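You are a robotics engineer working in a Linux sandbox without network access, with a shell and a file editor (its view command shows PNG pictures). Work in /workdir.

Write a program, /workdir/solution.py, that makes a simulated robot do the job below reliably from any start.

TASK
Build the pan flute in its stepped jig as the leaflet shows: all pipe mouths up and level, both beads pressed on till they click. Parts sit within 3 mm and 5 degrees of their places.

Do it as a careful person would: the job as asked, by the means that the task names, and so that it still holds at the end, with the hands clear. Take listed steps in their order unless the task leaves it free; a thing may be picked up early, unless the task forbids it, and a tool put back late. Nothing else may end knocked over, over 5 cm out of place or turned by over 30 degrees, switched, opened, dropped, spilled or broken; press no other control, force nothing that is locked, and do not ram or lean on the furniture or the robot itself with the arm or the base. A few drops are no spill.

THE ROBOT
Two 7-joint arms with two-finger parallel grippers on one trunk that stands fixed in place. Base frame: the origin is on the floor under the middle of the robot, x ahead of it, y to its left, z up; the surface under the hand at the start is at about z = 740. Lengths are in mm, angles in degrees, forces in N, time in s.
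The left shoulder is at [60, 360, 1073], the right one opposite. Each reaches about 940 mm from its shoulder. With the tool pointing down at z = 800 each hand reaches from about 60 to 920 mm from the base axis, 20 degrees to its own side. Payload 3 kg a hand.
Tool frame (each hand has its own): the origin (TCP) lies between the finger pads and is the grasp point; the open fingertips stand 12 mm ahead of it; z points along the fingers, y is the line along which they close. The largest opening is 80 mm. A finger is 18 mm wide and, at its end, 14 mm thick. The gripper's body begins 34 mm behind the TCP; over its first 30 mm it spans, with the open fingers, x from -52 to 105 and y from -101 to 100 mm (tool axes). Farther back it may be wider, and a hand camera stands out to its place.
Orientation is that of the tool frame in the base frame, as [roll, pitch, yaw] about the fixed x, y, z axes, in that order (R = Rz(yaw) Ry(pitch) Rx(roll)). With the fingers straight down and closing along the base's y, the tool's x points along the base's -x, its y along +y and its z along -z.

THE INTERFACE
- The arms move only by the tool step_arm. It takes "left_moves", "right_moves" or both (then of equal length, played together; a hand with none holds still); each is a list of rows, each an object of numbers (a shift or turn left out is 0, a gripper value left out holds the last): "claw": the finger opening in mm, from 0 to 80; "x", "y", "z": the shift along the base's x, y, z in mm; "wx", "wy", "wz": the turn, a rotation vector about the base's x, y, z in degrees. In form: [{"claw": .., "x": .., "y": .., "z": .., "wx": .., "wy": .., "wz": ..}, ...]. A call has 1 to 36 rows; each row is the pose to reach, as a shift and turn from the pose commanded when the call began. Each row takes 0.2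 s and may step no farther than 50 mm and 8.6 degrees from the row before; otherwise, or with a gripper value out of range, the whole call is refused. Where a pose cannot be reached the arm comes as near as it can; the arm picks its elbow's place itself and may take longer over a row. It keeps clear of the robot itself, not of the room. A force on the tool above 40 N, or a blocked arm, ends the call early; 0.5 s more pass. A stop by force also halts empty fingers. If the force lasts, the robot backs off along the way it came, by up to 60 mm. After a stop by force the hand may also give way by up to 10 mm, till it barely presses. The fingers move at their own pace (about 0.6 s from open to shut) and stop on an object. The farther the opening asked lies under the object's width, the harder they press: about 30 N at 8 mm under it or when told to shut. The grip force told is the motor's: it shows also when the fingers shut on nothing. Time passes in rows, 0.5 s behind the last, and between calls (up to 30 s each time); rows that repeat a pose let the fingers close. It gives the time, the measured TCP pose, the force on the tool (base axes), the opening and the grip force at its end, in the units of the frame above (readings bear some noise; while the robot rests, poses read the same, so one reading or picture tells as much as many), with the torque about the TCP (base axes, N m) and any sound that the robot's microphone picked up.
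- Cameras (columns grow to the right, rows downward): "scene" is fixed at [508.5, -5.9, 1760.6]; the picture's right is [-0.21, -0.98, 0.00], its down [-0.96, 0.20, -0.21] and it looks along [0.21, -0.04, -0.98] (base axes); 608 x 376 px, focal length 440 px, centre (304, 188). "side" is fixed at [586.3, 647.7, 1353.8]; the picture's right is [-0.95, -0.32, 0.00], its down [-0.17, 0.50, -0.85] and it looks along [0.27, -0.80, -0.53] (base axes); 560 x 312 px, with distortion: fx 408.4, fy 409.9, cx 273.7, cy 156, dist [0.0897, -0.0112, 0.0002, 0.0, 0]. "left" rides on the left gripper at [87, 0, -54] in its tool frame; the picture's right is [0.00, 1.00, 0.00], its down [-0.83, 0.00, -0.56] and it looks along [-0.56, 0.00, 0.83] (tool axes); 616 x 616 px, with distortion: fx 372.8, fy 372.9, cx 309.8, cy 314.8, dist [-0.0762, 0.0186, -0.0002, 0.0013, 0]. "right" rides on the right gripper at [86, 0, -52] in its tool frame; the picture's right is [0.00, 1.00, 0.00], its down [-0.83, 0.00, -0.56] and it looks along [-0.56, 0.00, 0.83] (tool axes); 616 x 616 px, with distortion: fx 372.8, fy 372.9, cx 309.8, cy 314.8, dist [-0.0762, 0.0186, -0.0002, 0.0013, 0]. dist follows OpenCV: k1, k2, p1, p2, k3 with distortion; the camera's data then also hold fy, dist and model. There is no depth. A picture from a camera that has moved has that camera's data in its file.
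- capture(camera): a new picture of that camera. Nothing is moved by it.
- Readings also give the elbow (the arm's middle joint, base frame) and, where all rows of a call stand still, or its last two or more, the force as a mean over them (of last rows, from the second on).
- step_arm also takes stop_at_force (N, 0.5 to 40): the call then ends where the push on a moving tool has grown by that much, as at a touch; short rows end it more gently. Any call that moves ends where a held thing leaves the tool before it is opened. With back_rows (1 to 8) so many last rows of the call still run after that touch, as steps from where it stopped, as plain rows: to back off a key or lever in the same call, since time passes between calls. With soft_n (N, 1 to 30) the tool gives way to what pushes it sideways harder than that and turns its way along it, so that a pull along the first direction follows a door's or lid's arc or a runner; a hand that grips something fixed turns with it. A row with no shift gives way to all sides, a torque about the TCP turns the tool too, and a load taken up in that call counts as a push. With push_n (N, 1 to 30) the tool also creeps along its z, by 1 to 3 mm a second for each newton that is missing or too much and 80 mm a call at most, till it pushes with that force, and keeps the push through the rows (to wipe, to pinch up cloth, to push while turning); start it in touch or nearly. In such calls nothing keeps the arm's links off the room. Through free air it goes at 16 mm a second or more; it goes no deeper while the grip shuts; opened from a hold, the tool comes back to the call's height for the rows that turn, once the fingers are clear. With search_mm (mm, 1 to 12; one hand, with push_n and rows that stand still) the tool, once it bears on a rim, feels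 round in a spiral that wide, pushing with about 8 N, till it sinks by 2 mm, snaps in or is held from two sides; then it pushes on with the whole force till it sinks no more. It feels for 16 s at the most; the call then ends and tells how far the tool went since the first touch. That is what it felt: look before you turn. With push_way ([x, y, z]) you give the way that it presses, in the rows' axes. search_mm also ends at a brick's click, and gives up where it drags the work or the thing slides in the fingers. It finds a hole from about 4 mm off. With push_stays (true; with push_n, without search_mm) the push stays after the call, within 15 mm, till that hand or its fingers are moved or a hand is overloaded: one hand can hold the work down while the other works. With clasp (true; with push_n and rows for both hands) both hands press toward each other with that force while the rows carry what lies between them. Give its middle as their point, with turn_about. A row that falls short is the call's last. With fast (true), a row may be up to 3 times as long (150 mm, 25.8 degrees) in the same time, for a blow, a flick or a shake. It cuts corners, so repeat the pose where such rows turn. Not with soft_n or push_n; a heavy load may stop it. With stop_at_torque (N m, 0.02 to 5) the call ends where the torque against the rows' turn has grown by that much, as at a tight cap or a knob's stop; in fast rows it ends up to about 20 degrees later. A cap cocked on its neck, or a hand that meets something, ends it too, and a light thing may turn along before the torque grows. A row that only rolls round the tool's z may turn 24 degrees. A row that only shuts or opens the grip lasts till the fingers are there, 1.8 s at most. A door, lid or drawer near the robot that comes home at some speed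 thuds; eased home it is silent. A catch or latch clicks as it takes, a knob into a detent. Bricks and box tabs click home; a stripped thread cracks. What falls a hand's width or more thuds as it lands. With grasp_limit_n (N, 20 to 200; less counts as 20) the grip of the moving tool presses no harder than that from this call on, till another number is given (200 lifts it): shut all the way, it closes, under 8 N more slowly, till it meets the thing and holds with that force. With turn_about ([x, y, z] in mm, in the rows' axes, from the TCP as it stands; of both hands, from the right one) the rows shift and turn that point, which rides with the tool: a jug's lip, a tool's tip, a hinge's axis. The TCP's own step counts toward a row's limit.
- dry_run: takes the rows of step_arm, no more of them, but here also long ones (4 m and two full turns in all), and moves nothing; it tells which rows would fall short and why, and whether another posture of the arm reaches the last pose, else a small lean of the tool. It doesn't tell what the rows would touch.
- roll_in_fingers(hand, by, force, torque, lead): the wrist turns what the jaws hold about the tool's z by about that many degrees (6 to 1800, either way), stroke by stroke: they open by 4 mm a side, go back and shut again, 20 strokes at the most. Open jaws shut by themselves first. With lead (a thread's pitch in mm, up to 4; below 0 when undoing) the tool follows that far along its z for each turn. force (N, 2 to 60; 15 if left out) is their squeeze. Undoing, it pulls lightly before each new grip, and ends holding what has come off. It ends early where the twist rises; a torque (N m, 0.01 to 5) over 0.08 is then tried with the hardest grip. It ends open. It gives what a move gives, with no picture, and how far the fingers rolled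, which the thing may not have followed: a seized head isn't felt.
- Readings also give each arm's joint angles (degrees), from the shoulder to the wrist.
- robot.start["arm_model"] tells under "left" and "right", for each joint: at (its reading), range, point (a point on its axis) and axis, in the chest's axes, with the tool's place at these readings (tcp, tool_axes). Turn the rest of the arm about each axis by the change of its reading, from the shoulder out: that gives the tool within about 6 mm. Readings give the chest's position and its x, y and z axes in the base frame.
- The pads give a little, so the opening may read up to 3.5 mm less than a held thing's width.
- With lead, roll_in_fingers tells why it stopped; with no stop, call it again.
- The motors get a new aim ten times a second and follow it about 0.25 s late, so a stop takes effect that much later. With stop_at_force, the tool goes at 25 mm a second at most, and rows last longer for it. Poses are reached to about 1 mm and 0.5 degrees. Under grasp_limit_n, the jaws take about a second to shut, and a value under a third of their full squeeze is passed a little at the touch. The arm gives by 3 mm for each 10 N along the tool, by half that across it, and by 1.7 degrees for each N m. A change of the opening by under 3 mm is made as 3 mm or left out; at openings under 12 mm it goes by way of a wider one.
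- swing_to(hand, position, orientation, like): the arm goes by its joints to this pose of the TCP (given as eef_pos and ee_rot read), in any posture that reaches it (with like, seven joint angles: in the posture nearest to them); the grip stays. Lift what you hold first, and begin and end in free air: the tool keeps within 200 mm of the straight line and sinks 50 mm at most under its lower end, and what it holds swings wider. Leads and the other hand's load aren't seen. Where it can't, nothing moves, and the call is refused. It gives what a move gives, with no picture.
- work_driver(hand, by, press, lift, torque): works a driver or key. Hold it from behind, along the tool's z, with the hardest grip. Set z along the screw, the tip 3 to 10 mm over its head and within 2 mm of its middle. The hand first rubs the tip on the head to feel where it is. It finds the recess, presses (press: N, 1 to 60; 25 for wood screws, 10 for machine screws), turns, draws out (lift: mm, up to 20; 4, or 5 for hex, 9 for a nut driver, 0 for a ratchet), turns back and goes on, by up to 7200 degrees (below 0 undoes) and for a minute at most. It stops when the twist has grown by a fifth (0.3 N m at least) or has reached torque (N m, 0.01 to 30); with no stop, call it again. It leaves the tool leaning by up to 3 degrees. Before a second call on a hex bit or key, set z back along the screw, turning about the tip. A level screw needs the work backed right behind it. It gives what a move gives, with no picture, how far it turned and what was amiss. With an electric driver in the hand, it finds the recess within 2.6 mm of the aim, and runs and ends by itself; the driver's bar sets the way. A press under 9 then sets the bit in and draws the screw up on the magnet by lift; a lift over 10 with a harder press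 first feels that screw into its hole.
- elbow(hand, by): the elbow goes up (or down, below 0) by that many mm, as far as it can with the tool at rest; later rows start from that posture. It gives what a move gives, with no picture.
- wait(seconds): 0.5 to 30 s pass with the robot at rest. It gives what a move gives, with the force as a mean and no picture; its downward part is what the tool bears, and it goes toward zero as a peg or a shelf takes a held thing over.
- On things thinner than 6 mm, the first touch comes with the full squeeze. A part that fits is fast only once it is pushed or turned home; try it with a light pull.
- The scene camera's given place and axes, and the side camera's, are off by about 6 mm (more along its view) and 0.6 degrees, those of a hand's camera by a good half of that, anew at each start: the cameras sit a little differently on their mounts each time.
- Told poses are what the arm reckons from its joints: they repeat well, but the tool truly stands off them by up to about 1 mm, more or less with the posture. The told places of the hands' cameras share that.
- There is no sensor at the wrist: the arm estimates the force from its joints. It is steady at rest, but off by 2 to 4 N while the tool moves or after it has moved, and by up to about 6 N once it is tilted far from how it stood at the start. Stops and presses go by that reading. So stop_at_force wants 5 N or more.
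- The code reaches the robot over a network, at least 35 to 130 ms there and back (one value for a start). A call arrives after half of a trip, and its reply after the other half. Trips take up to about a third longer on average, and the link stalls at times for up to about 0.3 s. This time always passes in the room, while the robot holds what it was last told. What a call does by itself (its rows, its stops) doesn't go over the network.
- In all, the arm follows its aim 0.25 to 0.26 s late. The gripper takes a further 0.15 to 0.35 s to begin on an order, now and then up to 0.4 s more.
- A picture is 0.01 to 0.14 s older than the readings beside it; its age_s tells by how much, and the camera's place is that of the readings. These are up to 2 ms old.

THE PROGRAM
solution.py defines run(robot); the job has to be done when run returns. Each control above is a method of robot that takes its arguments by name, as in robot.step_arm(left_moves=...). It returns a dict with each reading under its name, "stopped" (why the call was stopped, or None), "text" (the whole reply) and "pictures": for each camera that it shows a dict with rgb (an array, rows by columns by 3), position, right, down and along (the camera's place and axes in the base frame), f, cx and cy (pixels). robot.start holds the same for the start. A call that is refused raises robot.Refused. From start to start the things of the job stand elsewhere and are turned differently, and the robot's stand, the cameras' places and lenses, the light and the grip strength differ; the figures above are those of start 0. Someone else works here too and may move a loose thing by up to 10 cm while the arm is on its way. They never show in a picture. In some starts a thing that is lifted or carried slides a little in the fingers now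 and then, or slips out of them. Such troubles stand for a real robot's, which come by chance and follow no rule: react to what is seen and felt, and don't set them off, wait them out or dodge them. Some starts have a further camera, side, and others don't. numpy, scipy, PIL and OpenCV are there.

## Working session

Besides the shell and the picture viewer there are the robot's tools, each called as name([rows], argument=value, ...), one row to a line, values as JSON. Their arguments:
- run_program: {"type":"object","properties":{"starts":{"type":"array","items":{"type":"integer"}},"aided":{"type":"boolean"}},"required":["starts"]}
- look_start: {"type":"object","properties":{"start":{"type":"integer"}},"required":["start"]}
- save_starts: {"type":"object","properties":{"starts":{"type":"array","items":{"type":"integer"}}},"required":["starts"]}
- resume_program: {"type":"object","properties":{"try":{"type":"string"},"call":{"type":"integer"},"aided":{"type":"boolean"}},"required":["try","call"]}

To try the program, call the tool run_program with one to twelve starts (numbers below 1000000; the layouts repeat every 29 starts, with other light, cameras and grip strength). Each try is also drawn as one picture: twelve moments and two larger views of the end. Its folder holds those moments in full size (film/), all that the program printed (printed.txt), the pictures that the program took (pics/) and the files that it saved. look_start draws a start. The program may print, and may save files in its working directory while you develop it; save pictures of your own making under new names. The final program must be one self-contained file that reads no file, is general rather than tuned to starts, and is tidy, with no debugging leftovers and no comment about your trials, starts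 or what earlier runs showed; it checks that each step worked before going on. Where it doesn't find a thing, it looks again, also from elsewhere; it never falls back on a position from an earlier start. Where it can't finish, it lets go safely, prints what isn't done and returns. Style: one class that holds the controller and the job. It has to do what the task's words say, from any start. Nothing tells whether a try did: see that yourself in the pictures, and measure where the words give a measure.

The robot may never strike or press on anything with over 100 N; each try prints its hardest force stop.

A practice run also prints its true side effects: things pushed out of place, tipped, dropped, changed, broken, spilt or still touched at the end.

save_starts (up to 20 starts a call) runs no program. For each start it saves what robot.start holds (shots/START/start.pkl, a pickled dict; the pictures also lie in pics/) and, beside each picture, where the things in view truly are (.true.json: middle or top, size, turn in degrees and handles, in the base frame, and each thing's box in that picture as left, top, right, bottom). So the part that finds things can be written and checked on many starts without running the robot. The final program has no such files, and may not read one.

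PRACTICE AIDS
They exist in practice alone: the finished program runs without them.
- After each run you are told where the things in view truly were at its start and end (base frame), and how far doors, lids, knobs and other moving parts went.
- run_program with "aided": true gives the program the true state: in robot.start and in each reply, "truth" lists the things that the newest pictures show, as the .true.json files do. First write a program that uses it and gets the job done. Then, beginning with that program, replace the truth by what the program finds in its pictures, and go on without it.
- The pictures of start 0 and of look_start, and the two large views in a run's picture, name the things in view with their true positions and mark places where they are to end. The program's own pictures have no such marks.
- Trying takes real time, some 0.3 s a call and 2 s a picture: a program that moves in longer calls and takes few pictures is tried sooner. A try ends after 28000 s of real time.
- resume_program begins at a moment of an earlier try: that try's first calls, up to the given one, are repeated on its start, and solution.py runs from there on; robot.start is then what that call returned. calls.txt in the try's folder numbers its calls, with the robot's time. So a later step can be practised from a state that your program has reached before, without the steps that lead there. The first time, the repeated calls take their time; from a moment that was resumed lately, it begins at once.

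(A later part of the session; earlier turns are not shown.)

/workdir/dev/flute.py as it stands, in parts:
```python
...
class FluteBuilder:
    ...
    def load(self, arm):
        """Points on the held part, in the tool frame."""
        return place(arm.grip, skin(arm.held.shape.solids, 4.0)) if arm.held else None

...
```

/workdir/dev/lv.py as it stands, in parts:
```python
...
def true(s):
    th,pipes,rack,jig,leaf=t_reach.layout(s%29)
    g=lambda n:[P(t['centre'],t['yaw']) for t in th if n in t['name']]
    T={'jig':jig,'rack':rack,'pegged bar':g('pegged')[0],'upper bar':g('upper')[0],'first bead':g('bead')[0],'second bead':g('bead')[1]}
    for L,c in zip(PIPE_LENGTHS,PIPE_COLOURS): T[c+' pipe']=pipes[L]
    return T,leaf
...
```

```bash
cd /workdir; sed -n 1,370p dev/src/70_job.py
```

```text
# ---------------------------------------------------------------- the controller and the job

class FluteBuilder:
    """Drives the two arms and builds the flute. A step that goes wrong raises RuntimeError."""

    def __init__(self, robot):
        self.robot, self.readings = robot, robot.start
        self.arms = [make_arm(robot.start, name) for name in ('left', 'right')]
        for arm in self.arms:
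            arm.aim = self.pose(arm)
            arm.camera = inverse(self.pose(arm)) @ make_view(robot.start['pictures'][arm.name]).pose
        self.jig = make_fixture('jig', jig_shape(), range(0, 360, 3))
        self.rack = make_fixture('rack', rack_shape(), range(0, 180, 3))
        self.parts, self.leaflets = make_parts(), []
        self.unseen = [box(250, 1400, -900, 900, TABLE, TABLE + 280)]
        self.ground = self.bare = self.trouble = None
        self.clicks = 0

    # ------------------------------------------------------------ what is known

    def pose(self, arm):
        angles = self.readings[f'{arm.name}_ee_rot']
        return frame(self.readings[f'{arm.name}_eef_pos'], Rotation.from_euler('xyz', angles, degrees=True).as_matrix())

    def gap(self, arm):
        return self.readings[f'{arm.name}_finger_gap']

    def solids(self, *without):
        """The solids of all things whose place is known, but for those named."""
        return [TRUNK] + [
            s for thing in [self.jig, self.rack] + self.leaflets + self.parts
            if not thing.lost and not any(thing is other for other in without) for s in moved(thing.shape.solids, thing.pose)]

    def load(self, arm):
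        """Points on the held part, in the tool frame."""
        return place(arm.grip, skin(arm.held.shape.solids, 4.0)) if arm.held else None

    def seat_of(self, part):
        return self.jig.pose @ part.seat

    def seated(self, part):
        """Tells whether the part is in its place; a bead may still have to be pressed down."""
        away, angle = offset(part, part.pose, self.seat_of(part))
        if part.kind == 'bead':
            return np.hypot(*(part.pose - self.seat_of(part))[:2, 3]) < 2.5 and away < 6.5 and angle < 15
        return away < 2.5 and angle < 4

    def possible(self, part, pose, slack):
        """Tells whether the part can rest at this pose: on something, but not in the table, a fixture or its like."""
        if not part.kind:
            return True
        points = place(pose, skin(part.shape.solids, 12.0))
        height, spine = points[:, 2].min() - TABLE, place(pose, np.linspace(-0.9, 0.9, 15)[:, None] * part.span + part.shape.middle)
        under = points[points[:, 2] < TABLE + height + 4] - (slack + 2) * UP
        fixtures = self.solids(*self.parts, self.rack if part.kind == 'pipe' else None)
        twins = self.solids(self.jig, self.rack, part, *(other for other in self.parts if other.kind != part.kind))
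        return (height > -slack and (height < slack + 2 or gap_to(self.solids(part, *self.parts[-2:]), under) < -1)
                and gap_to(fixtures, points) > -slack - 6 * (part.kind == 'pipe') and gap_to(twins, spine) > 2)

    def hands(self):
        """The arms, the one that is at work first."""
        return sorted(self.arms, key=lambda arm: (arm.parked, not arm.calibrated))

    # ------------------------------------------------------------ moving

    def play(self, arm, poses, claw=None, **options):
        """Runs the tool through the poses, one a row. With a force among the options, tells whether it stopped early."""
        for first in range(0, len(poses), 36):
            rows, batch = [], poses[first:first + 36]
            for pose in batch:
                twist = np.r_[pose[:3, 3] - arm.aim[:3, 3], to_twist(pose @ inverse(arm.aim))[3:]]
                rows.append(dict(zip(('x', 'y', 'z', 'wx', 'wy', 'wz'), twist.tolist())))
            if claw is not None:
                rows[0]['claw'] = float(claw)
            self.readings = self.robot.step_arm(**{f'{arm.name}_moves': rows}, **options)
            self.clicks += 'snap' in str(self.readings.get('heard'))
            stopped, part = self.readings['stopped'], arm.held
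            astray = stopped or 'push_n' in options or np.linalg.norm((self.pose(arm) - batch[-1])[:3, 3]) > 2.5
            arm.aim = self.pose(arm) if astray else batch[-1]
            if part:
                part.pose = self.pose(arm) @ arm.grip
                if self.gap(arm) < arm.width - 4.5 or 'left the tool' in str(stopped):
                    arm.held, part.lost = None, True
                    raise RuntimeError(f'the {part.name} slipped out of the fingers')
            if stopped and not options:
                raise RuntimeError(stopped)
            if stopped:
                return True
        return False

    def glide(self, arm, goal, speed=20.0, **options):
        """Moves the tool on a straight line, by speed mm a row."""
        twist = to_twist(inverse(arm.aim) @ goal)
        count = int(max(np.linalg.norm(twist[:3]) / speed, np.linalg.norm(twist[3:]) / 4)) + 1
        return self.play(arm, [arm.aim @ from_twist(twist * (k + 1) / count) for k in range(count)], **options)

    def rise(self, arm, height, speed=12.0, **options):
        return self.glide(arm, shift(z=height + self.pose(arm)[2, 3] - arm.aim[2, 3]) @ arm.aim, speed, **options)

    def descend(self, arm, goal):
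        """Lowers the tool from above to a pose at which it should touch nothing."""
        self.glide(arm, shift(z=arm.aim[2, 3] - goal[2, 3] - 10) @ goal)
        self.glide(arm, goal, 5, stop_at_force=8)
        if np.linalg.norm(self.pose(arm)[:3, 3] - goal[:3, 3]) > 2.5:
            raise RuntimeError('the hand met something on its way down')

    def set_gap(self, arm, gap):
        self.play(arm, [arm.aim] * 3, claw=gap)

    def travel(self, arm, goal, claw=None):
        """Takes the hand to the goal on a way that is clear of all known things."""
        arm.parked = False
        points = hand_skin(round(max(self.gap(arm), claw or 0))) + ((self.load(arm),) if arm.held else ())
        start = np.array(self.readings[f'{arm.name}_joint angles'])
        path = route(arm, start, goal, np.concatenate(points), self.solids(arm.held) + self.unseen, 36 if arm.held else 46)
        if path is None:
            raise RuntimeError('no clear way for the hand')
        error = arm.aim[:3, 3] - chain(arm, start[None])[2][0, :3, 3]
        path[:, :3, 3] += np.linspace(1, 0, len(path))[:, None] * error
        self.play(arm, path, claw)
        if self.readings[f'{arm.name}_elbow'][2] < chain(arm, solve_joints(arm, goal)[0])[0][0, 3, 2] - 40:
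            self.readings = self.robot.elbow(hand=arm.name, by=300)
        miss = to_twist(inverse(self.pose(arm)) @ goal)
        arm.aim = self.pose(arm) @ from_twist(np.clip(miss, -SLACK, SLACK))
        if np.linalg.norm(miss[:3]) > 6 or np.linalg.norm(miss[3:]) > 2:
            raise RuntimeError('the hand fell short')

    def park(self, arm):
        if not arm.parked:
            side = np.sign(arm.points[0][1])
            self.travel(arm, shift(400, side * 500, 1190) @ tool_axes(side * 20))
            arm.parked = True

    def use(self, arm):
        """Clears the room for this arm, and has its camera calibrated."""
        self.park(self.arms[arm is self.arms[0]])
        if not arm.calibrated:
            self.calibrate(arm)

    # ------------------------------------------------------------ seeing

    def look(self, arm):
        """A view from the hand's camera; it also serves to check on what the hand holds."""
        reply = self.robot.capture(camera=arm.name)
        self.clicks += 'snap' in str(reply.get('heard'))
        view = make_view(reply['pictures'][arm.name])
        view.told = self.pose(arm) @ arm.camera
        view.pose = view.told @ arm.mount
        view.solids = swollen(moved(hand_solids(self.gap(arm))[:7], self.pose(arm)), 1.0)
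        if arm.held:
            self.inspect(arm, view)
            view.solids += swollen(moved(arm.held.shape.solids, arm.held.pose), 1.0)
        return view

    def view_of(self, arm, point, distance, yaw, tilt, *without):
        """A view of the point from as near to the wanted side as the arm gets, if any; yaw 0 looks away from the shoulder."""
        aside = 0.4 * distance if arm.held else 0
        yaw, eye = yaw + bearing(point - arm.points[0]), place(arm.camera, (aside, -aside / 2, distance))
        options = [(y, t) for y in range(-180, 180, 15) for t in range(-40, 31, 10)]
        poses = np.array([frame(point) @ tool_axes(y, t) @ frame(-eye) for y, t in options])
        screens = self.solids(arm.held, *without)
        costs = [abs(wrap(y - yaw)) / 20 + abs(t - tilt) / 12
                 + 15 * hidden(screens, np.array([point]), (pose @ arm.camera)[:3, 3])[0] for (y, t), pose in zip(options, poses)]
        _, best = cheapest(arm, poses, np.array(costs), 80, self.solids(arm.held) + self.unseen, load=self.load(arm))
        if best is None:
            return []
        self.travel(arm, poses[best], None if arm.held else 80)
        return [self.look(arm)]

    def calibrate(self, arm):
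        """Looks at the jig from several sides to learn how the camera sits on the hand. Gives the views."""
        views, sightings, first = [], [], not any(a.calibrated for a in self.arms)
        known = self.jig.pose
        for yaw, tilt, distance in CALIBRATION_VIEWS:
            centre = place(self.jig.pose, (0, 0, 50))
            for view in self.view_of(arm, centre, distance, yaw, tilt, self.jig, *self.parts):
                views.append(view)
                guesses = [self.jig.pose]
                if first and not sightings:
                    guess = search([view], self.jig.rests, centre, 60, 3.0, [], 1)[0][2]
                    guesses = [guess, guess @ turn('z', 180)]
                found = max((fit([view], self.jig.shape, guess, (5, 5, 5, 0.5, 0.5, 1.5), self.solids(self.jig))
                             for guess in guesses), key=lambda f: f.support)
                if found.support > 0.5 and found.count > 100:
                    sightings.append(SimpleNamespace(told=view.told, seen=inverse(view.pose) @ found.pose,
                                                     information=found.information))
                    spread = (30, 30, 0.4, 0.05, 0.05, 5) if first else (0.7, 0.7, 0.4, 0.05, 0.05, 0.1)
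                    arm.mount, self.jig.pose = solve_mount(sightings, upright(found.pose if first else known), spread)
        if len(sightings) < 3:
            raise RuntimeError('the jig is not in sight')
        for view in views:
            view.pose = view.told @ arm.mount
        arm.calibrated, arm.jig = True, self.jig.pose
        return views

    def spot(self, thing, views, centre, radius, cell, tumbled=False):
        """Searches the views for the thing around the centre, and notes its pose if it is there.
        A thing that may have tumbled is looked for in all its rests, else only in its usual one."""
        others, least = self.solids(thing), 0.2 if thing.kind == 'pipe' else 0.3
        places = search(views, thing.rests if tumbled else thing.rests[:1], centre, radius, cell, others, 24) if views else []
        places = [(score, rest, ground @ rest.pose) for score, rest, ground in places
                  if self.possible(thing, ground @ rest.pose, 8 + cell)]
        best = least
        for score, rest, guess in places[:8]:
            spread = (cell, 0.4, 0.1) if not tumbled else (cell, 2.5, 3) if rest.loose else (cell, 0.7, 0.6)
            for alike in [np.eye(4)] + thing.alike * tumbled if score > max(0.3, best) else ():
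                found = refit(views, thing, guess @ alike, spread, others)
                colour = resemblance(views, rest.marks, found.pose @ inverse(rest.pose @ alike), others)
                merit = found.support * colour - 0.01 * spread[2]
                if (found.count >= 20 and found.support > 0.45 and colour > 1.4 * least and merit > best
                        and self.possible(thing, found.pose, 4 + cell / 2) and not wrong_way_round(views, thing, found.pose, others)):
                    best, thing.pose, thing.lost = merit, found.pose, False
        return best > least

    def survey(self, rank):
        """Finds the jig (at the scene camera's guess of this rank), the other things and the bare table."""
        for arm in self.arms:
            self.park(arm)
        view = make_view(self.robot.capture(camera='scene')['pictures']['scene'])
        self.jig.pose, self.jig.lost = search([view], self.jig.rests, (650, 0), 400, 4.0, [], rank + 1)[rank][2], False
        views = self.calibrate(min(self.arms, key=lambda a: np.linalg.norm(a.points[0] - self.jig.pose[:3, 3])))
        centre, self.leaflets = self.jig.pose[:3, 3], []
        for _ in range(2):
            leaflet = make_fixture('leaflet', leaflet_shape(), range(0, 360, 4))
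            if self.spot(leaflet, views, centre, 750, 8.0):
                self.leaflets.append(leaflet)
        if not self.spot(self.rack, views, centre, 420, 4.0):
            self.seek(self.rack)
        for part in self.parts:
            self.spot(part, views, *((self.rack.pose[:3, 3], 100, 2.0) if part.kind == 'pipe' else (centre, 450, 3.0)))
        self.unseen, self.ground = [], table_grid(centre, 80, CELL)
        wood = cv2.medianBlur(colour_map(views, 'table', self.ground, self.solids()), 5) > 0.35
        self.bare = np.pad((wood | (distance_to(self.solids(), self.ground) < 25))[1:-1, 1:-1], 1)

    def seek(self, thing):
        """Looks for a lost thing from several sides, where it was last and then all round the jig; then from near by."""
        arm, centre, views = self.hands()[0], self.jig.pose[:3, 3], []
        last = centre if thing.pose is None else upright(thing.pose)[:3, 3]
        tumbled = thing.kind is not None
        for point, distance, yaws in ((last, 340, (-50, 50)), (last, 340, (140, -140)), (centre, 480, (-60, 60)),
                                      (centre, 480, (150, -150, 0))):
            for yaw in yaws:
                views += self.view_of(arm, point + 30 * UP, distance, yaw, -20, self.jig)
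            if self.spot(thing, views[-4:], point, distance - 100, 3.0, tumbled):
                point, distance = middle(thing), 280 if arm.held else 170 + max(thing.shape.solids[0].half)
                along = bearing(thing.pose[:3, 2]) - bearing(point - arm.points[0])
                lying = thing.kind == 'pipe' and abs(thing.pose[2, 2]) < 0.7
                sides = ((along + 25, 10), (along + 205, 10)) if lying else ((-70, -10), (70, -10))
                near = [view for yaw, tilt in sides for view in self.view_of(arm, point, distance, yaw, tilt, thing)]
                if self.spot(thing, near + views[-1:], point, 24, 2.0, tumbled):
                    return
                thing.lost = True
        raise RuntimeError(f'the {thing.name} is nowhere to be seen')

    def confirm(self, part, view, spread=(2, 0.7, 0.4)):
        """Measures a resting part anew, if the view shows its place. Tells whether it is there; if not, it is lost."""
        found = refit([view], part, part.pose, spread, self.solids(part))
        if found.count >= 20:
            part.lost = found.support < 0.55
            part.pose = part.pose if part.lost else found.pose
        return not part.lost

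    def inspect(self, arm, view):
        """Measures how the held part sits in the fingers, and notes it if it has slid."""
        part, tool, solids = arm.held, self.pose(arm), self.solids(arm.held)
        close = found = fit([view], part.shape, tool @ arm.anchor, (0.7, 0.8, 0.6, 0.7, 0.9, 0.7), solids, inverse(arm.anchor))
        best = close.support + 0.04
        for drop in (0,) if close.support > 0.65 else (0, 8, 16, 24, 32):
            slid = fit([view], part.shape, shift(z=-drop) @ tool @ arm.anchor, (4, 1, 4, 1.5, 6, 1.5), solids, inverse(arm.anchor))
            if slid.support - 0.002 * drop > best and slid.count > close.count / 2:
                best, found = slid.support - 0.002 * drop, slid
        if found.support < (0.55 if part.kind == 'pipe' else 0.33):
            raise RuntimeError(f'the {part.name} is not in the fingers as it was')
        arm.grip, part.pose = inverse(tool) @ found.pose, found.pose
        if found is not close:
            arm.anchor = arm.grip

    def sight_jig(self, arm, views):
        """Measures the jig, with what is seated in it, as these views have it."""
        done = [part for part in self.parts if part.done]
        whole = joined([thing.shape for thing in [self.jig] + done], [np.eye(4)] + [part.seat for part in done])
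        found = fit(views, whole, arm.jig, (1.0, 1.0, 0.8, 0.12, 0.12, 0.2), self.solids(self.jig, arm.held, *done), shift(z=POST))
        if found.count >= 100 and found.support > 0.55 and np.linalg.norm((found.pose - arm.jig)[:3, 3]) < 4:
            self.jig.pose = found.pose
            for part in done:
                part.pose = self.seat_of(part)

    # ------------------------------------------------------------ planning

    def plan(self, part, holds, goals, entry, start=None, bound=np.inf):
        """A good hand and one of the holds to take the part from the start (where it is) to one of the goals, or None."""
        start, goals = grounded(part, part.pose) if start is None else start, np.reshape(goals, (-1, 1, 4, 4))
        solids, best, enough = self.solids(part), SimpleNamespace(cost=bound, arm=None), bound
        tools = part.turns @ np.array([hold.pose for hold in holds])[:, None]
        least = slant(start @ tools).min(1) + slant(goals[0] @ tools).min(1) + [hold.cost for hold in holds]
        for k in np.argsort(least):
            hold, gap = holds[k], holds[k].width + SPARE
            if least[k] >= enough:
                break
            if gap_to(part.shape.solids, place(hold.pose, hand_skin(gap)[1])) < 4:
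                continue
            picks, puts = (start @ tools[k, :, None] @ hold.rolls).reshape(-1, 4, 4), (goals @ tools[k]).reshape(-1, 4, 4)
            costs = hold.cost + slant(picks) + np.resize(hold.roll_costs, len(picks)) + staleness(picks, part.misses)
            pads, eyes = (picks @ shift(z=6))[:, :3, 3].mean(0), (picks @ self.arms[0].camera)[:, :3, 3]
            costs += 2.5 * hidden(solids, eyes + HOVER * UP, pads) + 1.5 * hidden(solids, eyes, pads)
            for arm in self.hands():
                cost, pick = cheapest(arm, picks, costs + arm.parked + (not arm.calibrated), gap, solids, [HOVER * UP],
                                      best.cost - min((slant(puts) + stretch(arm, puts)).min(), 99))
                if pick is not None:
                    cost, put = cheapest(arm, puts, cost + slant(puts), gap, solids, [entry * UP], best.cost)
                    if put is not None:
                        enough = (cost + least[k]) / 2
                        best = SimpleNamespace(cost=cost, arm=arm, hold=hold, roll=hold.rolls[pick % len(hold.rolls)],
                                               approach=inverse(start) @ picks[pick])
        return best if best.arm else None

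    def effort(self, part, pose, built=True, bound=HARD):
        """The cost of taking a part at this pose with a plain hold: as things are, or for a bead, once all else is built."""
        solids = self.solids(part) if not built or part.kind != 'bead' else self.solids(*self.parts) + [
            s for other in self.parts if other.kind != 'bead' for s in moved(other.shape.solids, self.seat_of(other))]
        holds = [hold for hold in part.holds if hold.cost < 2]
        picks = (grounded(part, pose) @ part.turns @ np.array([hold.pose for hold in holds])[:, None]).reshape(-1, 4, 4)
        costs = np.repeat([hold.cost for hold in holds], len(part.turns)) + slant(picks)
        return min(cheapest(arm, picks, costs, holds[0].width + SPARE, solids, [HOVER * UP], bound)[0] for arm in self.arms)

    def plan_push(self, arms, part, point, height, way):
        """The best hand and pose to push the part along the way, with the shut fingers or the foot of a held pipe
        starting at this height over the point. Gives None if there is none."""
        axes = np.array([tool_axes(yaw, tilt) for yaw in range(0, 360, 15) for tilt in range(-40, 41, 8)])
        best = SimpleNamespace(cost=np.inf, arm=None)
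        for arm in arms:
            load, solids = self.load(arm), self.solids(part, arm.held)
            tip, pusher = (arm.grip @ shift(z=6), load) if arm.held else (shift(z=12) @ turn('x', 180), hand_skin(0)[0])
            tools = frame(point) @ axes @ frame(-tip[:3, 3])
            tools[:, 2, 3] = height - (axes[:, 2, :3] @ pusher.T).min(1)
            eyes = (tools @ arm.camera)[:, :3, 3] + way + (HOVER - 20) * UP
            costs = slant(tools) + (lean(tools @ tip) / 16) ** 2 + arm.parked + 4 * hidden(solids, eyes, middle(part) + way)
            askew = abs((unit(way) @ tools[:, :3, :2]).prod(1))
            costs += np.linalg.norm(tools[:, :3, 0] - arm.aim[:3, 0], axis=1) + 4 * askew * (not arm.held)
            cost, k = cheapest(arm, tools, costs, round(self.gap(arm)) if arm.held else 0, solids, [(HOVER - 20) * UP, way],
                               best.cost, load)
            if k is not None:
                best = SimpleNamespace(cost=cost, arm=arm, tool=tools[k], way=way)
        return best if best.arm else None

    def plan_topple(self, bar, pose):
        """The push that lays a bar on its underside, if it lies on its side and has room to fall."""
        for side in (-1,) if bar is self.parts[0] else (-1, 1):
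            way, centre = side * unit(pose[:3, 2] * (1, 1, 0)), middle(bar, pose)
            fallen = shift(*(centre + 24 * way)[:2], TABLE) @ turn('z', heading(pose))
            points = place(fallen, skin(bar.shape.solids, 5.0))
            if gap_to(self.solids(bar), points) > 4 and self.on_table(points):
                push = self.plan_push(self.hands(), bar, centre - 29 * way, centre[2] + 5, 42 * way + 6 * UP)
                if push:
                    return push
        return None

    def plan_stroke(self, arm, part, pose, step):
        """The push that shifts a part from this pose by the step, or None."""
        way, across, start, solids = unit(step), unit(np.cross(UP, step)), middle(part, pose), self.solids(part, arm.held)
        points = place(grounded(part, pose), skin(part.shape.solids, 4.0))
        rear = ((start - points) @ way)[abs((points - start) @ across) < 10].max()
        behind = start - (RUN_UP + rear + (8 if arm.held else 11.5)) * way + np.outer((0,) if arm.held else (0, -7, 7), across)
        room = np.minimum(distance_to(solids, behind + 3 * UP), 14)
        if (room.max() < 10 or gap_to(solids, np.r_[points + step / 2, points + step]) < min(gap_to(solids, points) - 0.7, 0.5)
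                or not self.on_table(points + step + 10 * way)):
            return None
        return self.plan_push([arm], part, behind[room.argmax()], points[:, 2].min() + 2, step + RUN_UP * way)

    def plan_raking(self, arm, part):
```

```bash
cd /workdir; sed -n 371,699p dev/src/70_job.py
```

```text
        """The stops on a short way along which this arm can push the part to where it is easy to take."""
        start, best, bound = middle(part), [], HARD + 12
        along = part.pose[:3, :3] @ part.span
        angles = bearing(along) + np.arange(0, 360, 90) if np.hypot(*along[:2]) > 20 else heading(self.jig.pose) + np.arange(0, 360, 15)
        steps = [place(turn('z', angle), (2 * STROKE, 0, 0)) for angle in angles]
        paths, visited = [[start]], start[None]
        for path in paths:
            toll, pose = 1.5 * len(path), frame(path[-1] - start) @ part.pose
            for step in steps if toll < bound else ():
                if np.linalg.norm(visited - path[-1] - step, axis=1).min() > 14 and self.plan_stroke(arm, part, pose, step):
                    paths.append(path + [path[-1] + step])
                    visited = np.r_[visited, paths[-1][-1:]]
                    cost = toll + self.effort(part, frame(step) @ pose, bound=min(bound - toll, HARD - 2))
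                    if cost < bound:
                        best, bound = paths[-1][1:], cost
        return best

    def on_table(self, points):
        cells = np.clip(np.rint((points[:, :2] - self.ground[0, 0, :2]) / CELL).astype(int), 0, len(self.bare) - 1)
        return self.bare[cells[:, 0], cells[:, 1]].all()

    def onward_cost(self, part, pose, bound):
        """The cost of the step that would follow if the part rested at this pose."""
        if lean(pose) < 30 and part.kind == 'bead':
            return self.effort(part, pose, bound=bound)
        if lean(pose) > 30 and part.kind == 'bar':
            plan = self.plan_topple(part, pose)
        else:
            goals = [self.seat_of(part)] + [upright(frame(middle(part, pose)))] * int(lean(pose) > 30)
            plan = self.plan(part, part.exact_holds, goals, part.entry, pose, bound)
        return plan.cost if plan else np.inf

    def free_places(self, part, stand):
        """Poses in which the part can rest so on bare table, and from which it is easy to go on."""
        free = self.bare & (distance_to(self.solids(part), self.ground + 8 * UP) > 0)
        room = cv2.distanceTransform(free.astype(np.uint8), cv2.DIST_L2, 5) * CELL
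        reach = np.min([np.linalg.norm((self.ground - arm.points[0])[..., :2], axis=-1) for arm in self.arms], 0)
        handy = -np.linalg.norm(self.ground - self.jig.pose[:3, 3], axis=-1) / 10 - np.maximum(abs(reach - 540) - 130, 0) / 3
        yaws = heading(self.jig.pose) + np.arange(0, 360, 30 if part.kind == 'bar' or lean(stand) > 1 else 360)
        scores = []
        for yaw in yaws:
            cells = np.rint(place(turn('z', yaw) @ stand, skin(part.shape.solids, 20.0))[:, :2] / CELL).astype(int)
            least = np.min([np.roll(room, -cell, (0, 1)) for cell in np.unique(cells, axis=0)], 0)
            scores.append(np.where(least > 24, np.minimum(least, 70) + handy, -np.inf))
        scores, places, bound = np.array(scores), [], np.inf
        while np.isfinite(scores.max()) and len(places) < (20 if bound < np.inf else 60):
            k, i, j = np.unravel_index(scores.argmax(), scores.shape)
            scores[k, np.linalg.norm(self.ground - self.ground[i, j], axis=-1) < 60] = -np.inf
            pose = frame(self.ground[i, j]) @ turn('z', yaws[k]) @ stand
            places.append((self.onward_cost(part, pose, bound), pose))
            bound = min(bound, places[-1][0] + 2)
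        return np.array([pose for cost, pose in places if cost < bound])

    # ------------------------------------------------------------ handling

    def pick(self, part, plan):
        arm, width, planned = plan.arm, plan.hold.width, part.pose
        self.use(arm)
        part.misses.append(planned @ plan.approach)
        self.travel(arm, shift(z=HOVER) @ planned @ plan.approach, width + SPARE)
        if not self.confirm(part, self.look(arm)) or offset(part, part.pose, planned)[0] > 4:
            part.misses.pop()
            raise RuntimeError(f'the {part.name} is not where it was')
        part.lost = True
        self.descend(arm, part.pose @ plan.approach)
        self.confirm(part, self.look(arm), (1, 0.7, 0.4))
        self.set_gap(arm, 0)
        if not -4 < self.gap(arm) - width < 2.5:
            part.lost = True
            self.set_gap(arm, max(self.gap(arm), width) + SPARE)
            raise RuntimeError(f'the fingers missed the {part.name}')
        part.misses.pop()
        grip = plan.roll @ inverse(self.pose(arm)) @ part.pose
        arm.anchor = arm.grip = shift(y=-(grip @ plan.approach @ inverse(plan.roll))[1, 3]) @ grip
        arm.held, arm.width, arm.origin, part.lost = part, width, part.pose, False
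        self.rise(arm, HOVER)
        self.look(arm)
        if offset(part, arm.grip, grip)[0] > 5 and distance_to(moved(part.shape.solids, arm.grip), 5 * UP) > 0:
            self.set_down(arm, arm.origin)
            raise RuntimeError(f'the {part.name} slid to the very fingertips')

    def release(self, arm):
        """Lets go, lifts the hand and gives a view from there."""
        arm.held = None
        self.set_gap(arm, arm.width + SPARE)
        self.rise(arm, HOVER)
        return self.look(arm)

    def set_down(self, arm, places):
        """Lowers the held part at one of the places till it touches the table, and lets go."""
        part = arm.held
        tools = (np.reshape(places, (-1, 1, 4, 4)) @ part.turns @ inverse(arm.grip)).reshape(-1, 4, 4)
        costs = slant(tools) + staleness(tools, part.misses) + np.linalg.norm(tools[:, :3, 0] - arm.aim[:3, 0], axis=1)
        _, best = cheapest(arm, shift(z=3) @ tools, costs, arm.width + SPARE, self.solids(part), [40 * UP])
        if best is None:
            raise RuntimeError(f'there is no place to set the {part.name} down')
        part.misses.append(tools[best])
        goal = tools[best] @ arm.grip
        self.travel(arm, shift(z=40) @ tools[best])
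        with suppress(RuntimeError):
            self.look(arm)
        self.glide(arm, shift(z=36) @ goal @ inverse(arm.grip), 10)
        if not self.rise(arm, -60, 2.5, stop_at_force=6):
            raise RuntimeError('there is no table under the hand')
        part.misses.pop()
        part.pose = goal
        view = self.release(arm)
        part.lost = lean(goal) > 1 or not self.confirm(part, view, (2.5, 0.7, 0.4))

    def move_aside(self, part):
        """Moves the part to a free place, as nearly upright as the hands can. Tells whether they can at all."""
        if not self.plan(part, part.holds, grounded(part, part.pose), 0):
            return False
        for stand in part.stands[:1 + (lean(part.pose) > 20)]:
            places = self.free_places(part, stand)
            plan = len(places) and self.plan(part, part.holds, places, 40)
            if plan:
                self.pick(part, plan)
                self.set_down(plan.arm, places)
                return True
        return False

    def push(self, plan):
        arm = plan.arm
        self.use(arm)
        self.travel(arm, shift(z=HOVER - 20) @ plan.tool, None if arm.held else 0)
        self.descend(arm, plan.tool)
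        self.glide(arm, frame(plan.way) @ plan.tool, 5, stop_at_force=10)
        self.glide(arm, frame(-4 * unit(plan.way)) @ arm.aim)
        self.rise(arm, HOVER - 20)

    def topple(self, part):
        """Pushes over a bar that lies on its side. Tells whether it could."""
        plan = part.kind == 'bar' and lean(part.pose) > 50 and self.plan_topple(part, part.pose)
        if plan:
            part.lost = True
            self.push(plan)
        return bool(plan)

    def nudge(self, arm, part, toward):
        """Pushes a part by one short stroke and looks where it went. Tells whether this arm can do that."""
        step = (toward - middle(part)) * (1, 1, 0)
        step *= min(1, STROKE / np.linalg.norm(step))
        plan = self.plan_stroke(arm, part, part.pose, step)
        if plan:
            self.push(plan)
            part.pose, part.lost = frame(step) @ part.pose, True
            if not self.confirm(part, self.look(arm), (5, 0.4, 0.1)) and not any(
                    self.confirm(part, view, (9, 0.4, 0.1)) for view in self.view_of(arm, middle(part), 280, 0, -10, part)):
                self.seek(part)
        return bool(plan)

    def rake(self, arm, part):
        """Pushes a part toward where it is easy to take. Tells whether this arm has moved it."""
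        stops, strokes, plans = [], 0, 0
        while strokes < 40 and plans < 4 and (stops or self.effort(part, part.pose) > HARD - 2):
            if not stops:
                stops, plans = self.plan_raking(arm, part), plans + 1
            if not stops:
                break
            distances = np.linalg.norm((np.array(stops) - middle(part))[:, :2], axis=1)
            if distances[0] < (4 if len(stops) == 1 else 9) or distances.argmin() > 0:
                stops.pop(0)
            elif self.nudge(arm, part, stops[0]):
                strokes += 1
            else:
                stops = []
        return strokes > 0

    def press_home(self, arm, bead, clicks):
        """Pushes down on a bead, harder step by step, till there has been a click."""
        for force in (18, 24, 30):
            if self.clicks == clicks:
                self.play(arm, [arm.aim] * 4, push_n=force, push_way=[0, 0, -1])
        bead.clicked = self.clicks > clicks

    def seat(self, arm):
        """Carries the held part to the jig, lowers it into its place and lets go."""
        part, solids, clicks = arm.held, self.solids(arm.held), self.clicks
        tools = self.seat_of(part) @ part.turns @ inverse(arm.grip)
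        _, best = cheapest(arm, shift(z=1) @ tools, slant(tools), arm.width + SPARE - 1, solids, [part.entry * UP])
        if best is None:
            raise RuntimeError(f'the hand cannot seat the {part.name} with this grip')
        beside = np.array([frame(y * self.jig.pose[:3, 1] + (part.entry + 6) * UP) @ tools[best] for y in (-32, 32, 0)])
        self.travel(arm, beside[cheapest(arm, beside, np.array([0, 0, 5.0]), arm.width, solids)[1] or 0])
        views = []
        for attempt in range(3):
            for height in (part.entry + 4, part.entry - 3):
                views = views[:1] + [self.look(arm)]
                self.sight_jig(arm, views)
                goal = self.seat_of(part) @ part.turns[best] @ inverse(arm.grip)
                if goal[2, 3] + height > arm.aim[2, 3] + 2:
                    self.rise(arm, goal[2, 3] + height - arm.aim[2, 3])
                self.glide(arm, shift(z=height) @ goal, 10)
            self.glide(arm, shift(z=-4) @ goal, 4, stop_at_force=16)
            self.look(arm)
            if attempt and not self.seated(part):
                self.play(arm, [arm.aim] * 3, push_n=14, search_mm=4, push_way=[0, 0, -1])
                self.look(arm)
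            if self.seated(part):
                break
            self.glide(arm, shift(z=part.entry + 4) @ goal, 10)
        else:
            raise RuntimeError(f'the {part.name} does not go into its place')
        if part.kind == 'bead':
            self.press_home(arm, part, clicks)
        self.check_seat(arm, part, self.release(arm))
        part.clicked = self.clicks > clicks

    def check_seat(self, arm, part, view):
        part.pose = self.seat_of(part)
        self.sight_jig(arm, [view])
        part.pose = self.seat_of(part)
        part.lost = (not self.confirm(part, view, (1.2, 1.2, 1.0)) or not self.seated(part)
                     or wrong_way_round([view], part, part.pose, self.solids(part)))

    def press(self, bead):
        """Presses a bead that sits on its peg with the shut fingertips."""
        top, clicks = place(self.seat_of(bead), (0, 0, BEAD)), self.clicks
        plan = self.plan_push(self.hands(), bead, top, top[2] + 10, -10 * UP)
        if not plan:
            raise RuntimeError(f'no hand can press the {bead.name}')
        self.use(plan.arm)
        self.travel(plan.arm, shift(z=HOVER - 20) @ plan.tool, 0)
        self.descend(plan.arm, plan.tool)
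        self.rise(plan.arm, -20, 2.5, stop_at_force=10)
        self.press_home(plan.arm, bead, clicks)
        home = self.pose(plan.arm)[2, 3] < plan.tool[2, 3] - 9.5
        self.rise(plan.arm, HOVER)
        bead.clicked = self.clicks > clicks or home
        self.check_seat(plan.arm, bead, self.look(plan.arm))

    # ------------------------------------------------------------ the job

    def attempt(self, step, *arguments):
        """Runs a step and tells whether it went well. If not, notes why and lifts the hands clear."""
        try:
            step(*arguments)
            return True
        except (RuntimeError, self.robot.Refused) as trouble:
            self.trouble = trouble
        for arm in self.arms:
            with suppress(RuntimeError, self.robot.Refused):
                if self.pose(arm)[2, 3] < TABLE + 200:
                    self.rise(arm, max(HOVER, arm.held.entry + 10) if arm.held else HOVER)
        return False

    def free_bead(self, bead):
        """Moves a bead beforehand if the flute would be in the way of taking it, or notes that it is shut in."""
        late = self.effort(bead, bead.pose)
        if not (late > EASY and self.effort(bead, bead.pose, built=False) < late - 2 and self.move_aside(bead)):
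            bead.shut_in = late > HARD

    def empty_hand(self, arm):
        """Sets the held part down on a free place, or else where it came from."""
        for stand in arm.held.stands + [None]:
            if arm.held:
                places = arm.origin if stand is None else self.free_places(arm.held, stand)
                if len(places):
                    self.attempt(self.set_down, arm, places)
        if arm.held:
            raise self.trouble

    def advance(self, part):
        """Takes the next step toward having the part in its place."""
        if self.hands()[0].held:
            self.empty_hand(self.hands()[0])
        elif part.lost:
            self.seek(part)
        elif not self.seated(part):
            self.fetch(part)
        elif part.kind == 'bead' and not part.clicked:
            self.press(part)
        else:
            part.pose, part.done = self.seat_of(part), True

    def fetch(self, part):
        """Seats the part, or else brings it into a better position. On its way a pipe rakes out beads that are shut in."""
        shut_in = [bead for bead in self.parts if part.kind == 'pipe' and bead.shut_in and not bead.lost]
        high_holds = [hold for hold in part.holds if hold.pose[2, 3] > 2 * part.shape.middle[2] - 4]
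        plan = (shut_in and self.plan(part, high_holds, self.seat_of(part), part.entry)
                or self.plan(part, part.exact_holds, self.seat_of(part), part.entry))
        if plan:
            self.pick(part, plan)
            for bead in shut_in:
                self.rake(plan.arm, bead)
                bead.shut_in = self.effort(bead, bead.pose) > HARD
            self.seat(plan.arm)
        elif not (self.topple(part) or self.move_aside(part) or any(self.rake(arm, part) for arm in self.hands())):
            part.lost = True
            raise RuntimeError(f'no hand can take the {part.name} from where it lies')

    def install(self, part):
        troubles = 0
        for _ in range(20):
            if not part.done and troubles < 6:
                troubles += not self.attempt(self.advance, part)
        return part.done

    def build(self):
        if not any(self.attempt(self.survey, rank) for rank in (0, 0, 1, 2)):
            return
        for part in self.parts:
            if part.lost:
                self.attempt(self.seek, part)
        for part in self.parts:
            if part.kind == 'bead' and not part.lost:
                self.attempt(self.free_bead, part)
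        first, second = self.parts[-2:]
        if all(map(self.install, self.parts[:-2])):
            if not (first.lost or second.lost) and (first.pose - second.pose)[:3, 3] @ self.jig.pose[:3, 0] > 0:
                first.seat, second.seat = second.seat, first.seat
            self.install(first)
            self.install(second)

    def finish(self):
        """Leaves the hands empty and clear, and tells what is not done."""
        for arm in self.hands():
            if arm.held:
                self.attempt(self.empty_hand, arm)
            self.attempt(self.park, arm)
        undone = [part.name for part in self.parts if not part.done]
        print(f"Not in place: {', '.join(undone)} ({self.trouble})." if undone else 'The pan flute is built.')


def run(robot):
    builder = FluteBuilder(robot)
    builder.build()
    builder.finish()
```

```bash
cd /workdir; cat dev/src/00_head.py; sed -n 120,162p dev/src/20_shapes.py; cat dev/src/40_search.py; python - <<'E'
import json
for n in (0,3,4,5,8):
    d=json.load(open(f'shots/{n}/pics/000_scene.true.json')) if True else None
    if n==0: print(d.keys() if isinstance(d,dict) else type(d))
    for t in (d.get('things') or []):
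        if 'leaf' in t.get('name',''): print(n,t)
E
ls shots/0/pics
```

```text
"""Builds the pan flute in its stepped jig, in the order of the leaflet. Lengths are in mm, angles in degrees."""
from collections import namedtuple
from contextlib import suppress
from functools import lru_cache
from types import SimpleNamespace

import cv2
import numpy as np
from scipy.optimize import least_squares
from scipy.spatial.transform import Rotation

Solid = namedtuple('Solid', 'pose half round')

TABLE = 740.0
UP = np.array([0.0, 0.0, 1.0])
PIPE_LENGTHS = (135, 120, 107, 100, 90, 80, 71)
PIPE_COLOURS = ('red', 'orange', 'yellow', 'green', 'teal', 'blue', 'purple')
HOLES = np.arange(-3, 4) * 21.0
PEGS = (-90.0, 90.0)
POST = 92.0          # the jig's posts, above the table
STEP_TOP = 161.0     # a step's top plus the length of its pipe
MOUTH = 155.0        # the mouths of the seated pipes, above the table
BAR, COLLAR, PIN, BEAD, RACK = 14.0, 30.0, 54.0, 17.0, 35.0
SPARE = 9            # how much wider than a part the fingers open
HOVER = 55.0         # the hand's height over a grasp, before and after it
RUN_UP, STROKE = 7.0, 15.0     # a push on a bead: before the touch, and after it
CELL = 5.0           # the grid of the table's map
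EASY, HARD = 5.0, 9.0     # costs of a grasp
SLACK = np.array([0.5, 0.5, 0.5, 0.25, 0.25, 0.25])     # between a commanded and a reached pose
EDGE_NOISE = 1.0     # pixels
UNSEEN = 0.25        # the likeness to any colour of a point that no picture shows
DUSK = -1.45         # the brightness that parts a lying pipe's mouth from its foot
REST = np.array([0.0, 10.0, 0.0, 110.0, 0.0, 60.0, 0.0])
STRETCHED = 33.0     # the elbow joint at the edge of reach
ARM_SPAN, WRIST_BACK, WRIST_SIDE = 718.0, 207.0, 88.0   # shoulder to wrist; wrist behind and beside the tool's origin
CALIBRATION_VIEWS = ((0, -20, 420), (80, 0, 420), (120, -30, 380), (0, 20, 480), (-75, -10, 400))   # yaw, tilt, distance

# Colours against the table's, as logarithms: brightness, red over green, blue over green; then their spreads.
COLOURS = {
    'table': (-0.08, 0.01, 0, 0.35, 0.06, 0.07),
    'dark': (-1.6, 0, 0, 0.6, 0.3, 0.35),
    'maple': (0.42, -0.2, 0.22, 0.3, 0.06, 0.07),
    'walnut': (-0.65, 0.14, 0.11, 0.3, 0.09, 0.08),
    'ebony': (-0.9, -0.2, 0.3, 0.55, 0.07, 0.07),
    'ivory': (0.58, -0.25, 0.31, 0.2, 0.05, 0.05),
    'paper': (0.4, -0.24, 0.29, 0.3, 0.05, 0.06),
    'pink': (0.3, 0.04, 0.38, 0.3, 0.09, 0.07),
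    'cane': (0.13, -0.11, 0.01, 0.25, 0.06, 0.08),
    'red': (-0.9, 0.82, 0.07, 0.35, 0.22, 0.1),
    'orange': (-0.47, 0.37, -0.25, 0.3, 0.14, 0.09),
    'yellow': (-0.31, 0.01, -0.42, 0.35, 0.07, 0.09),
    'green': (-1.09, -0.6, -0.19, 0.45, 0.22, 0.1),
    'teal': (-0.77, -0.77, 0.21, 0.4, 0.28, 0.12),
    'blue': (-0.93, -0.44, 0.74, 0.45, 0.2, 0.3),
    'purple': (-1.6, 0.21, 0.66, 0.6, 0.14, 0.3),
    'lit red': (-0.4, 0.54, 0.22, 0.45, 0.18, 0.09),
    'lit orange': (-0.12, 0.23, -0.09, 0.4, 0.1, 0.08),
    'lit yellow': (0.05, -0.08, -0.23, 0.4, 0.07, 0.09),
    'lit green': (-0.65, -0.54, -0.03, 0.45, 0.14, 0.09),
    'lit teal': (-0.45, -0.68, 0.27, 0.5, 0.14, 0.08),
    'lit blue': (-0.35, -0.45, 0.68, 0.45, 0.12, 0.12),
    'lit purple': (-0.55, 0.05, 0.65, 0.5, 0.11, 0.12),
}




def bead_shape():
    edges = [circle(0, 0, BEAD, 6, (0, 0.6), count=24), circle(0, 0, 12.9, 9.45, (0.6, 0.3), count=28),
             circle(0, 0, 2.8, 9.45, (0.6, -0.6), (-1, 0.6), 0, 28), circle(0, 0, 0, 8.1, (0.6, -0.6), (1, -0.6), 0, 28)]
    marks = [('pink', 1.0, np.r_[ring(5, 14, 6), [(0, 0, 14)]]), ('pink', -1.0, ring(18, 10, 10))]
    return make_shape([rod(0, 0, 9.45, 2.8, 12.9), rod(0, 0, 7.5, 0, 14.7), rod(0, 0, 6, 0, BEAD)], edges, marks,
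                      [(0, 0, 9.45, 2.8, 12.9)], 2.0)


def rack_shape():
    edges = [rectangle(-98, 98, -44, 44, RACK, spacing=6), rectangle(-98, 98, -44, 44, 0, 0, 6)]
    along = np.linspace(-90, 90, 8)
    marks = [('walnut', 1.0, spots(along, (-37, -12, 12, 37), [RACK])),
             ('table', 0.6, spots(along, (-64, 64), [10])), ('table', 0.3, spots((-118, 118), (-30, 0, 30), [10]))]
    return make_shape([box(-98, 98, -44, 44, 0, RACK)], edges, marks)


def leaflet_shape():
    """A tent whose printed face leans back toward +y."""
    face = shift(0, -98, 0) @ turn('x', -29)
    corners = place(face, [(-210, 0, 0), (210, 0, 0), (210, 0, 303), (-210, 0, 303)])
    edges = [line(a, b, (0, -4, 4), spacing=10) for a, b in zip(corners, np.roll(corners, 1, 0))]
    across = np.linspace(-195, 195, 9)
    marks = [('paper', 1.0, place(face, spots(across, [0], (12, 40, 120, 220)))),
             ('table', 0.6, spots(across, [-114], [0])),
             ('paper', -0.4, place(face, spots((-226, 226), [0], (12, 40, 120))))]
    solids = [box(-210, 210, 0, 40, 0, 303, face), box(-210, 210, 0, 96, 0, 150), box(-210, 210, 45, 96, 0, 265)]
    return make_shape(solids, edges, marks)


def hand_solids(gap):
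    """The two fingers, then the gripper's body and what rides on it, in the tool frame."""
    solids = []
    for s in (-1, 1):
        g = gap / 2
        solids += [box(-9, 9, s * g, s * (g + 14.5), -7, 12), box(-10, 10, s * (g + 6), s * (g + 21), -15, -7),
                   box(-11, 11, s * (g + 10), s * (g + 27.5), -34, -15)]
    return solids + [box(-21, 21, -101, 101, -60, -34), box(-29, 29, -104, 104, -104, -60), box(-52, -28, -18, 18, -83, -45),
                     box(-14, 14, -18, 18, -13, 13, shift(88, 0, -66) @ turn('y', -34)), box(20, 85, -8, 8, -100, -72),
                     box(-38, 38, -100, 100, -150, -104), rod(0, 0, 47, -290, -104)]


# ---------------------------------------------------------------- searching pictures by colour

def log_colours(rgb):
    logs = np.log(rgb + 8.0)
    return np.stack([logs.mean(-1), logs[..., 0] - logs[..., 1], logs[..., 2] - logs[..., 1]], -1)


def tint(view):
    """The picture's colours against those of the table top in it."""
    if view.tint is None:
        colours = log_colours(cv2.GaussianBlur(view.rgb, (0, 0), 0.8))
        pixels = colours[::4, ::4].reshape(-1, 3)
        pixels = pixels[pixels[:, 0] > np.percentile(pixels[:, 0], 25)]
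        wood = np.array([0.31, -0.36])
        for width in (0.12, 0.1, 0.08, 0.06, 0.05, 0.05):
            weight = np.exp(-0.5 * (((pixels[:, 1:] - wood) / width) ** 2).sum(1)) + 1e-12
            wood = weight @ pixels[:, 1:] / weight.sum()
        view.tint = (colours - np.r_[weight @ pixels[:, 0] / weight.sum(), wood]).astype(np.float32)
    return view.tint


def likeness(colours, name):
    wanted = np.array(COLOURS[name], np.float32)
    return 1 / (1 + (((colours - wanted[:3]) / wanted[3:]) ** 2).sum(-1) / 6) ** 2


def resemblance(views, marks, pose, others):
    """How well the colours at the marks agree with a thing at this pose, up to 1. The first marks cannot be outvoted."""
    shares, weights = [], np.array([weight for _, weight, _ in marks])
    for name, _, points in marks:
        points, values = place(pose, points), []
        for view in views:
            pixels = project(view, points)
            seen = in_picture(view, pixels, 1) & ~hidden(others + view.solids, points, view.pose[:3, 3])
            values += list(likeness(sample(tint(view), pixels[None])[0], name)[seen])
        shares.append(np.mean(values) if values else UNSEEN)
    return min(weights @ shares / weights[weights > 0].sum(), 1.5 * shares[0])


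def colour_map(views, name, points, others):
    """The mean likeness to the colour at a grid of points, over the views that show them."""
    total, count = 0.0, 0
    for view in views:
        pixels = project(view, points)
        seen = in_picture(view, pixels, 1)
        seen[seen] = ~hidden(others + view.solids, points[seen], view.pose[:3, 3])
        total, count = total + seen * likeness(sample(tint(view), pixels), name), count + seen
    return np.where(count > 0, total / np.maximum(count, 1), UNSEEN).astype(np.float32)


def table_grid(centre, cells, cell):
    steps = np.arange(-cells, cells + 1) * cell
    return np.stack(np.meshgrid(steps + centre[0], steps + centre[1], [TABLE], indexing='ij'), -1)[:, :, 0]


def search(views, rests, centre, radius, cell, others, count):
    """Slides each rest's marks over the table around the centre. Gives the best as (score, rest, place on the table)."""
    extent = int(max(np.hypot(*points[:, :2].T).max() for rest in rests for _, _, points in rest.marks) / cell) + 2
    ground = table_grid(centre, int(radius / cell) + extent, cell)
    inner = ground[extent:-extent, extent:-extent]
    layer = lru_cache(maxsize=None)(lambda name, z: colour_map(views, name, ground + z * UP, others))
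    size, places = len(inner), []
    for rest in rests:
        best, best_yaw = np.full((size, size), -9.0, np.float32), np.zeros((size, size))
        for yaw in rest.yaws:
            score = np.zeros((size, size), np.float32)
            for name, weight, points in rest.marks:
                for (i, j), z in zip(np.rint(place(turn('z', yaw), points)[:, :2] / cell).astype(int) + extent, points[:, 2]):
                    score += np.float32(weight / len(points)) * layer(name, round(z))[i:i + size, j:j + size]
            best_yaw[score > best] = yaw
            best = np.maximum(best, score)
        best /= sum(weight for _, weight, _ in rest.marks if weight > 0)
        for _ in range(count):
            at = np.unravel_index(best.argmax(), best.shape)
            places.append((float(best[at]), rest, frame(inner[at]) @ turn('z', best_yaw[at])))
            best[np.linalg.norm(inner - inner[at], axis=-1) < max(16, 0.5 * extent * cell)] = -9
    return sorted(places, key=lambda found: -found[0])[:count]


dict_keys(['time_s', 'things'])
4 {'name': 'leaflet', 'centre': [495.0, -327.0, 873.0], 'size': [420.0, 193.0, 265.0], 'yaw': 172.0, 'tilt': 0, 'foot_top_z': [740.0, 1005.0], 'box': [363, 147, 528, 352]}
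5 {'name': 'leaflet', 'centre': [611.0, -358.0, 873.0], 'size': [420.0, 193.0, 265.0], 'yaw': 175.0, 'tilt': 0, 'foot_top_z': [740.0, 1005.0], 'box': [0, 0, 236, 230]}
000_left.json
000_left.png
000_left.true.json
000_right.json
000_right.png
000_right.true.json
000_scene.json
000_scene.png
000_scene.true.json
000_side.json
000_side.png
000_side.true.json
```

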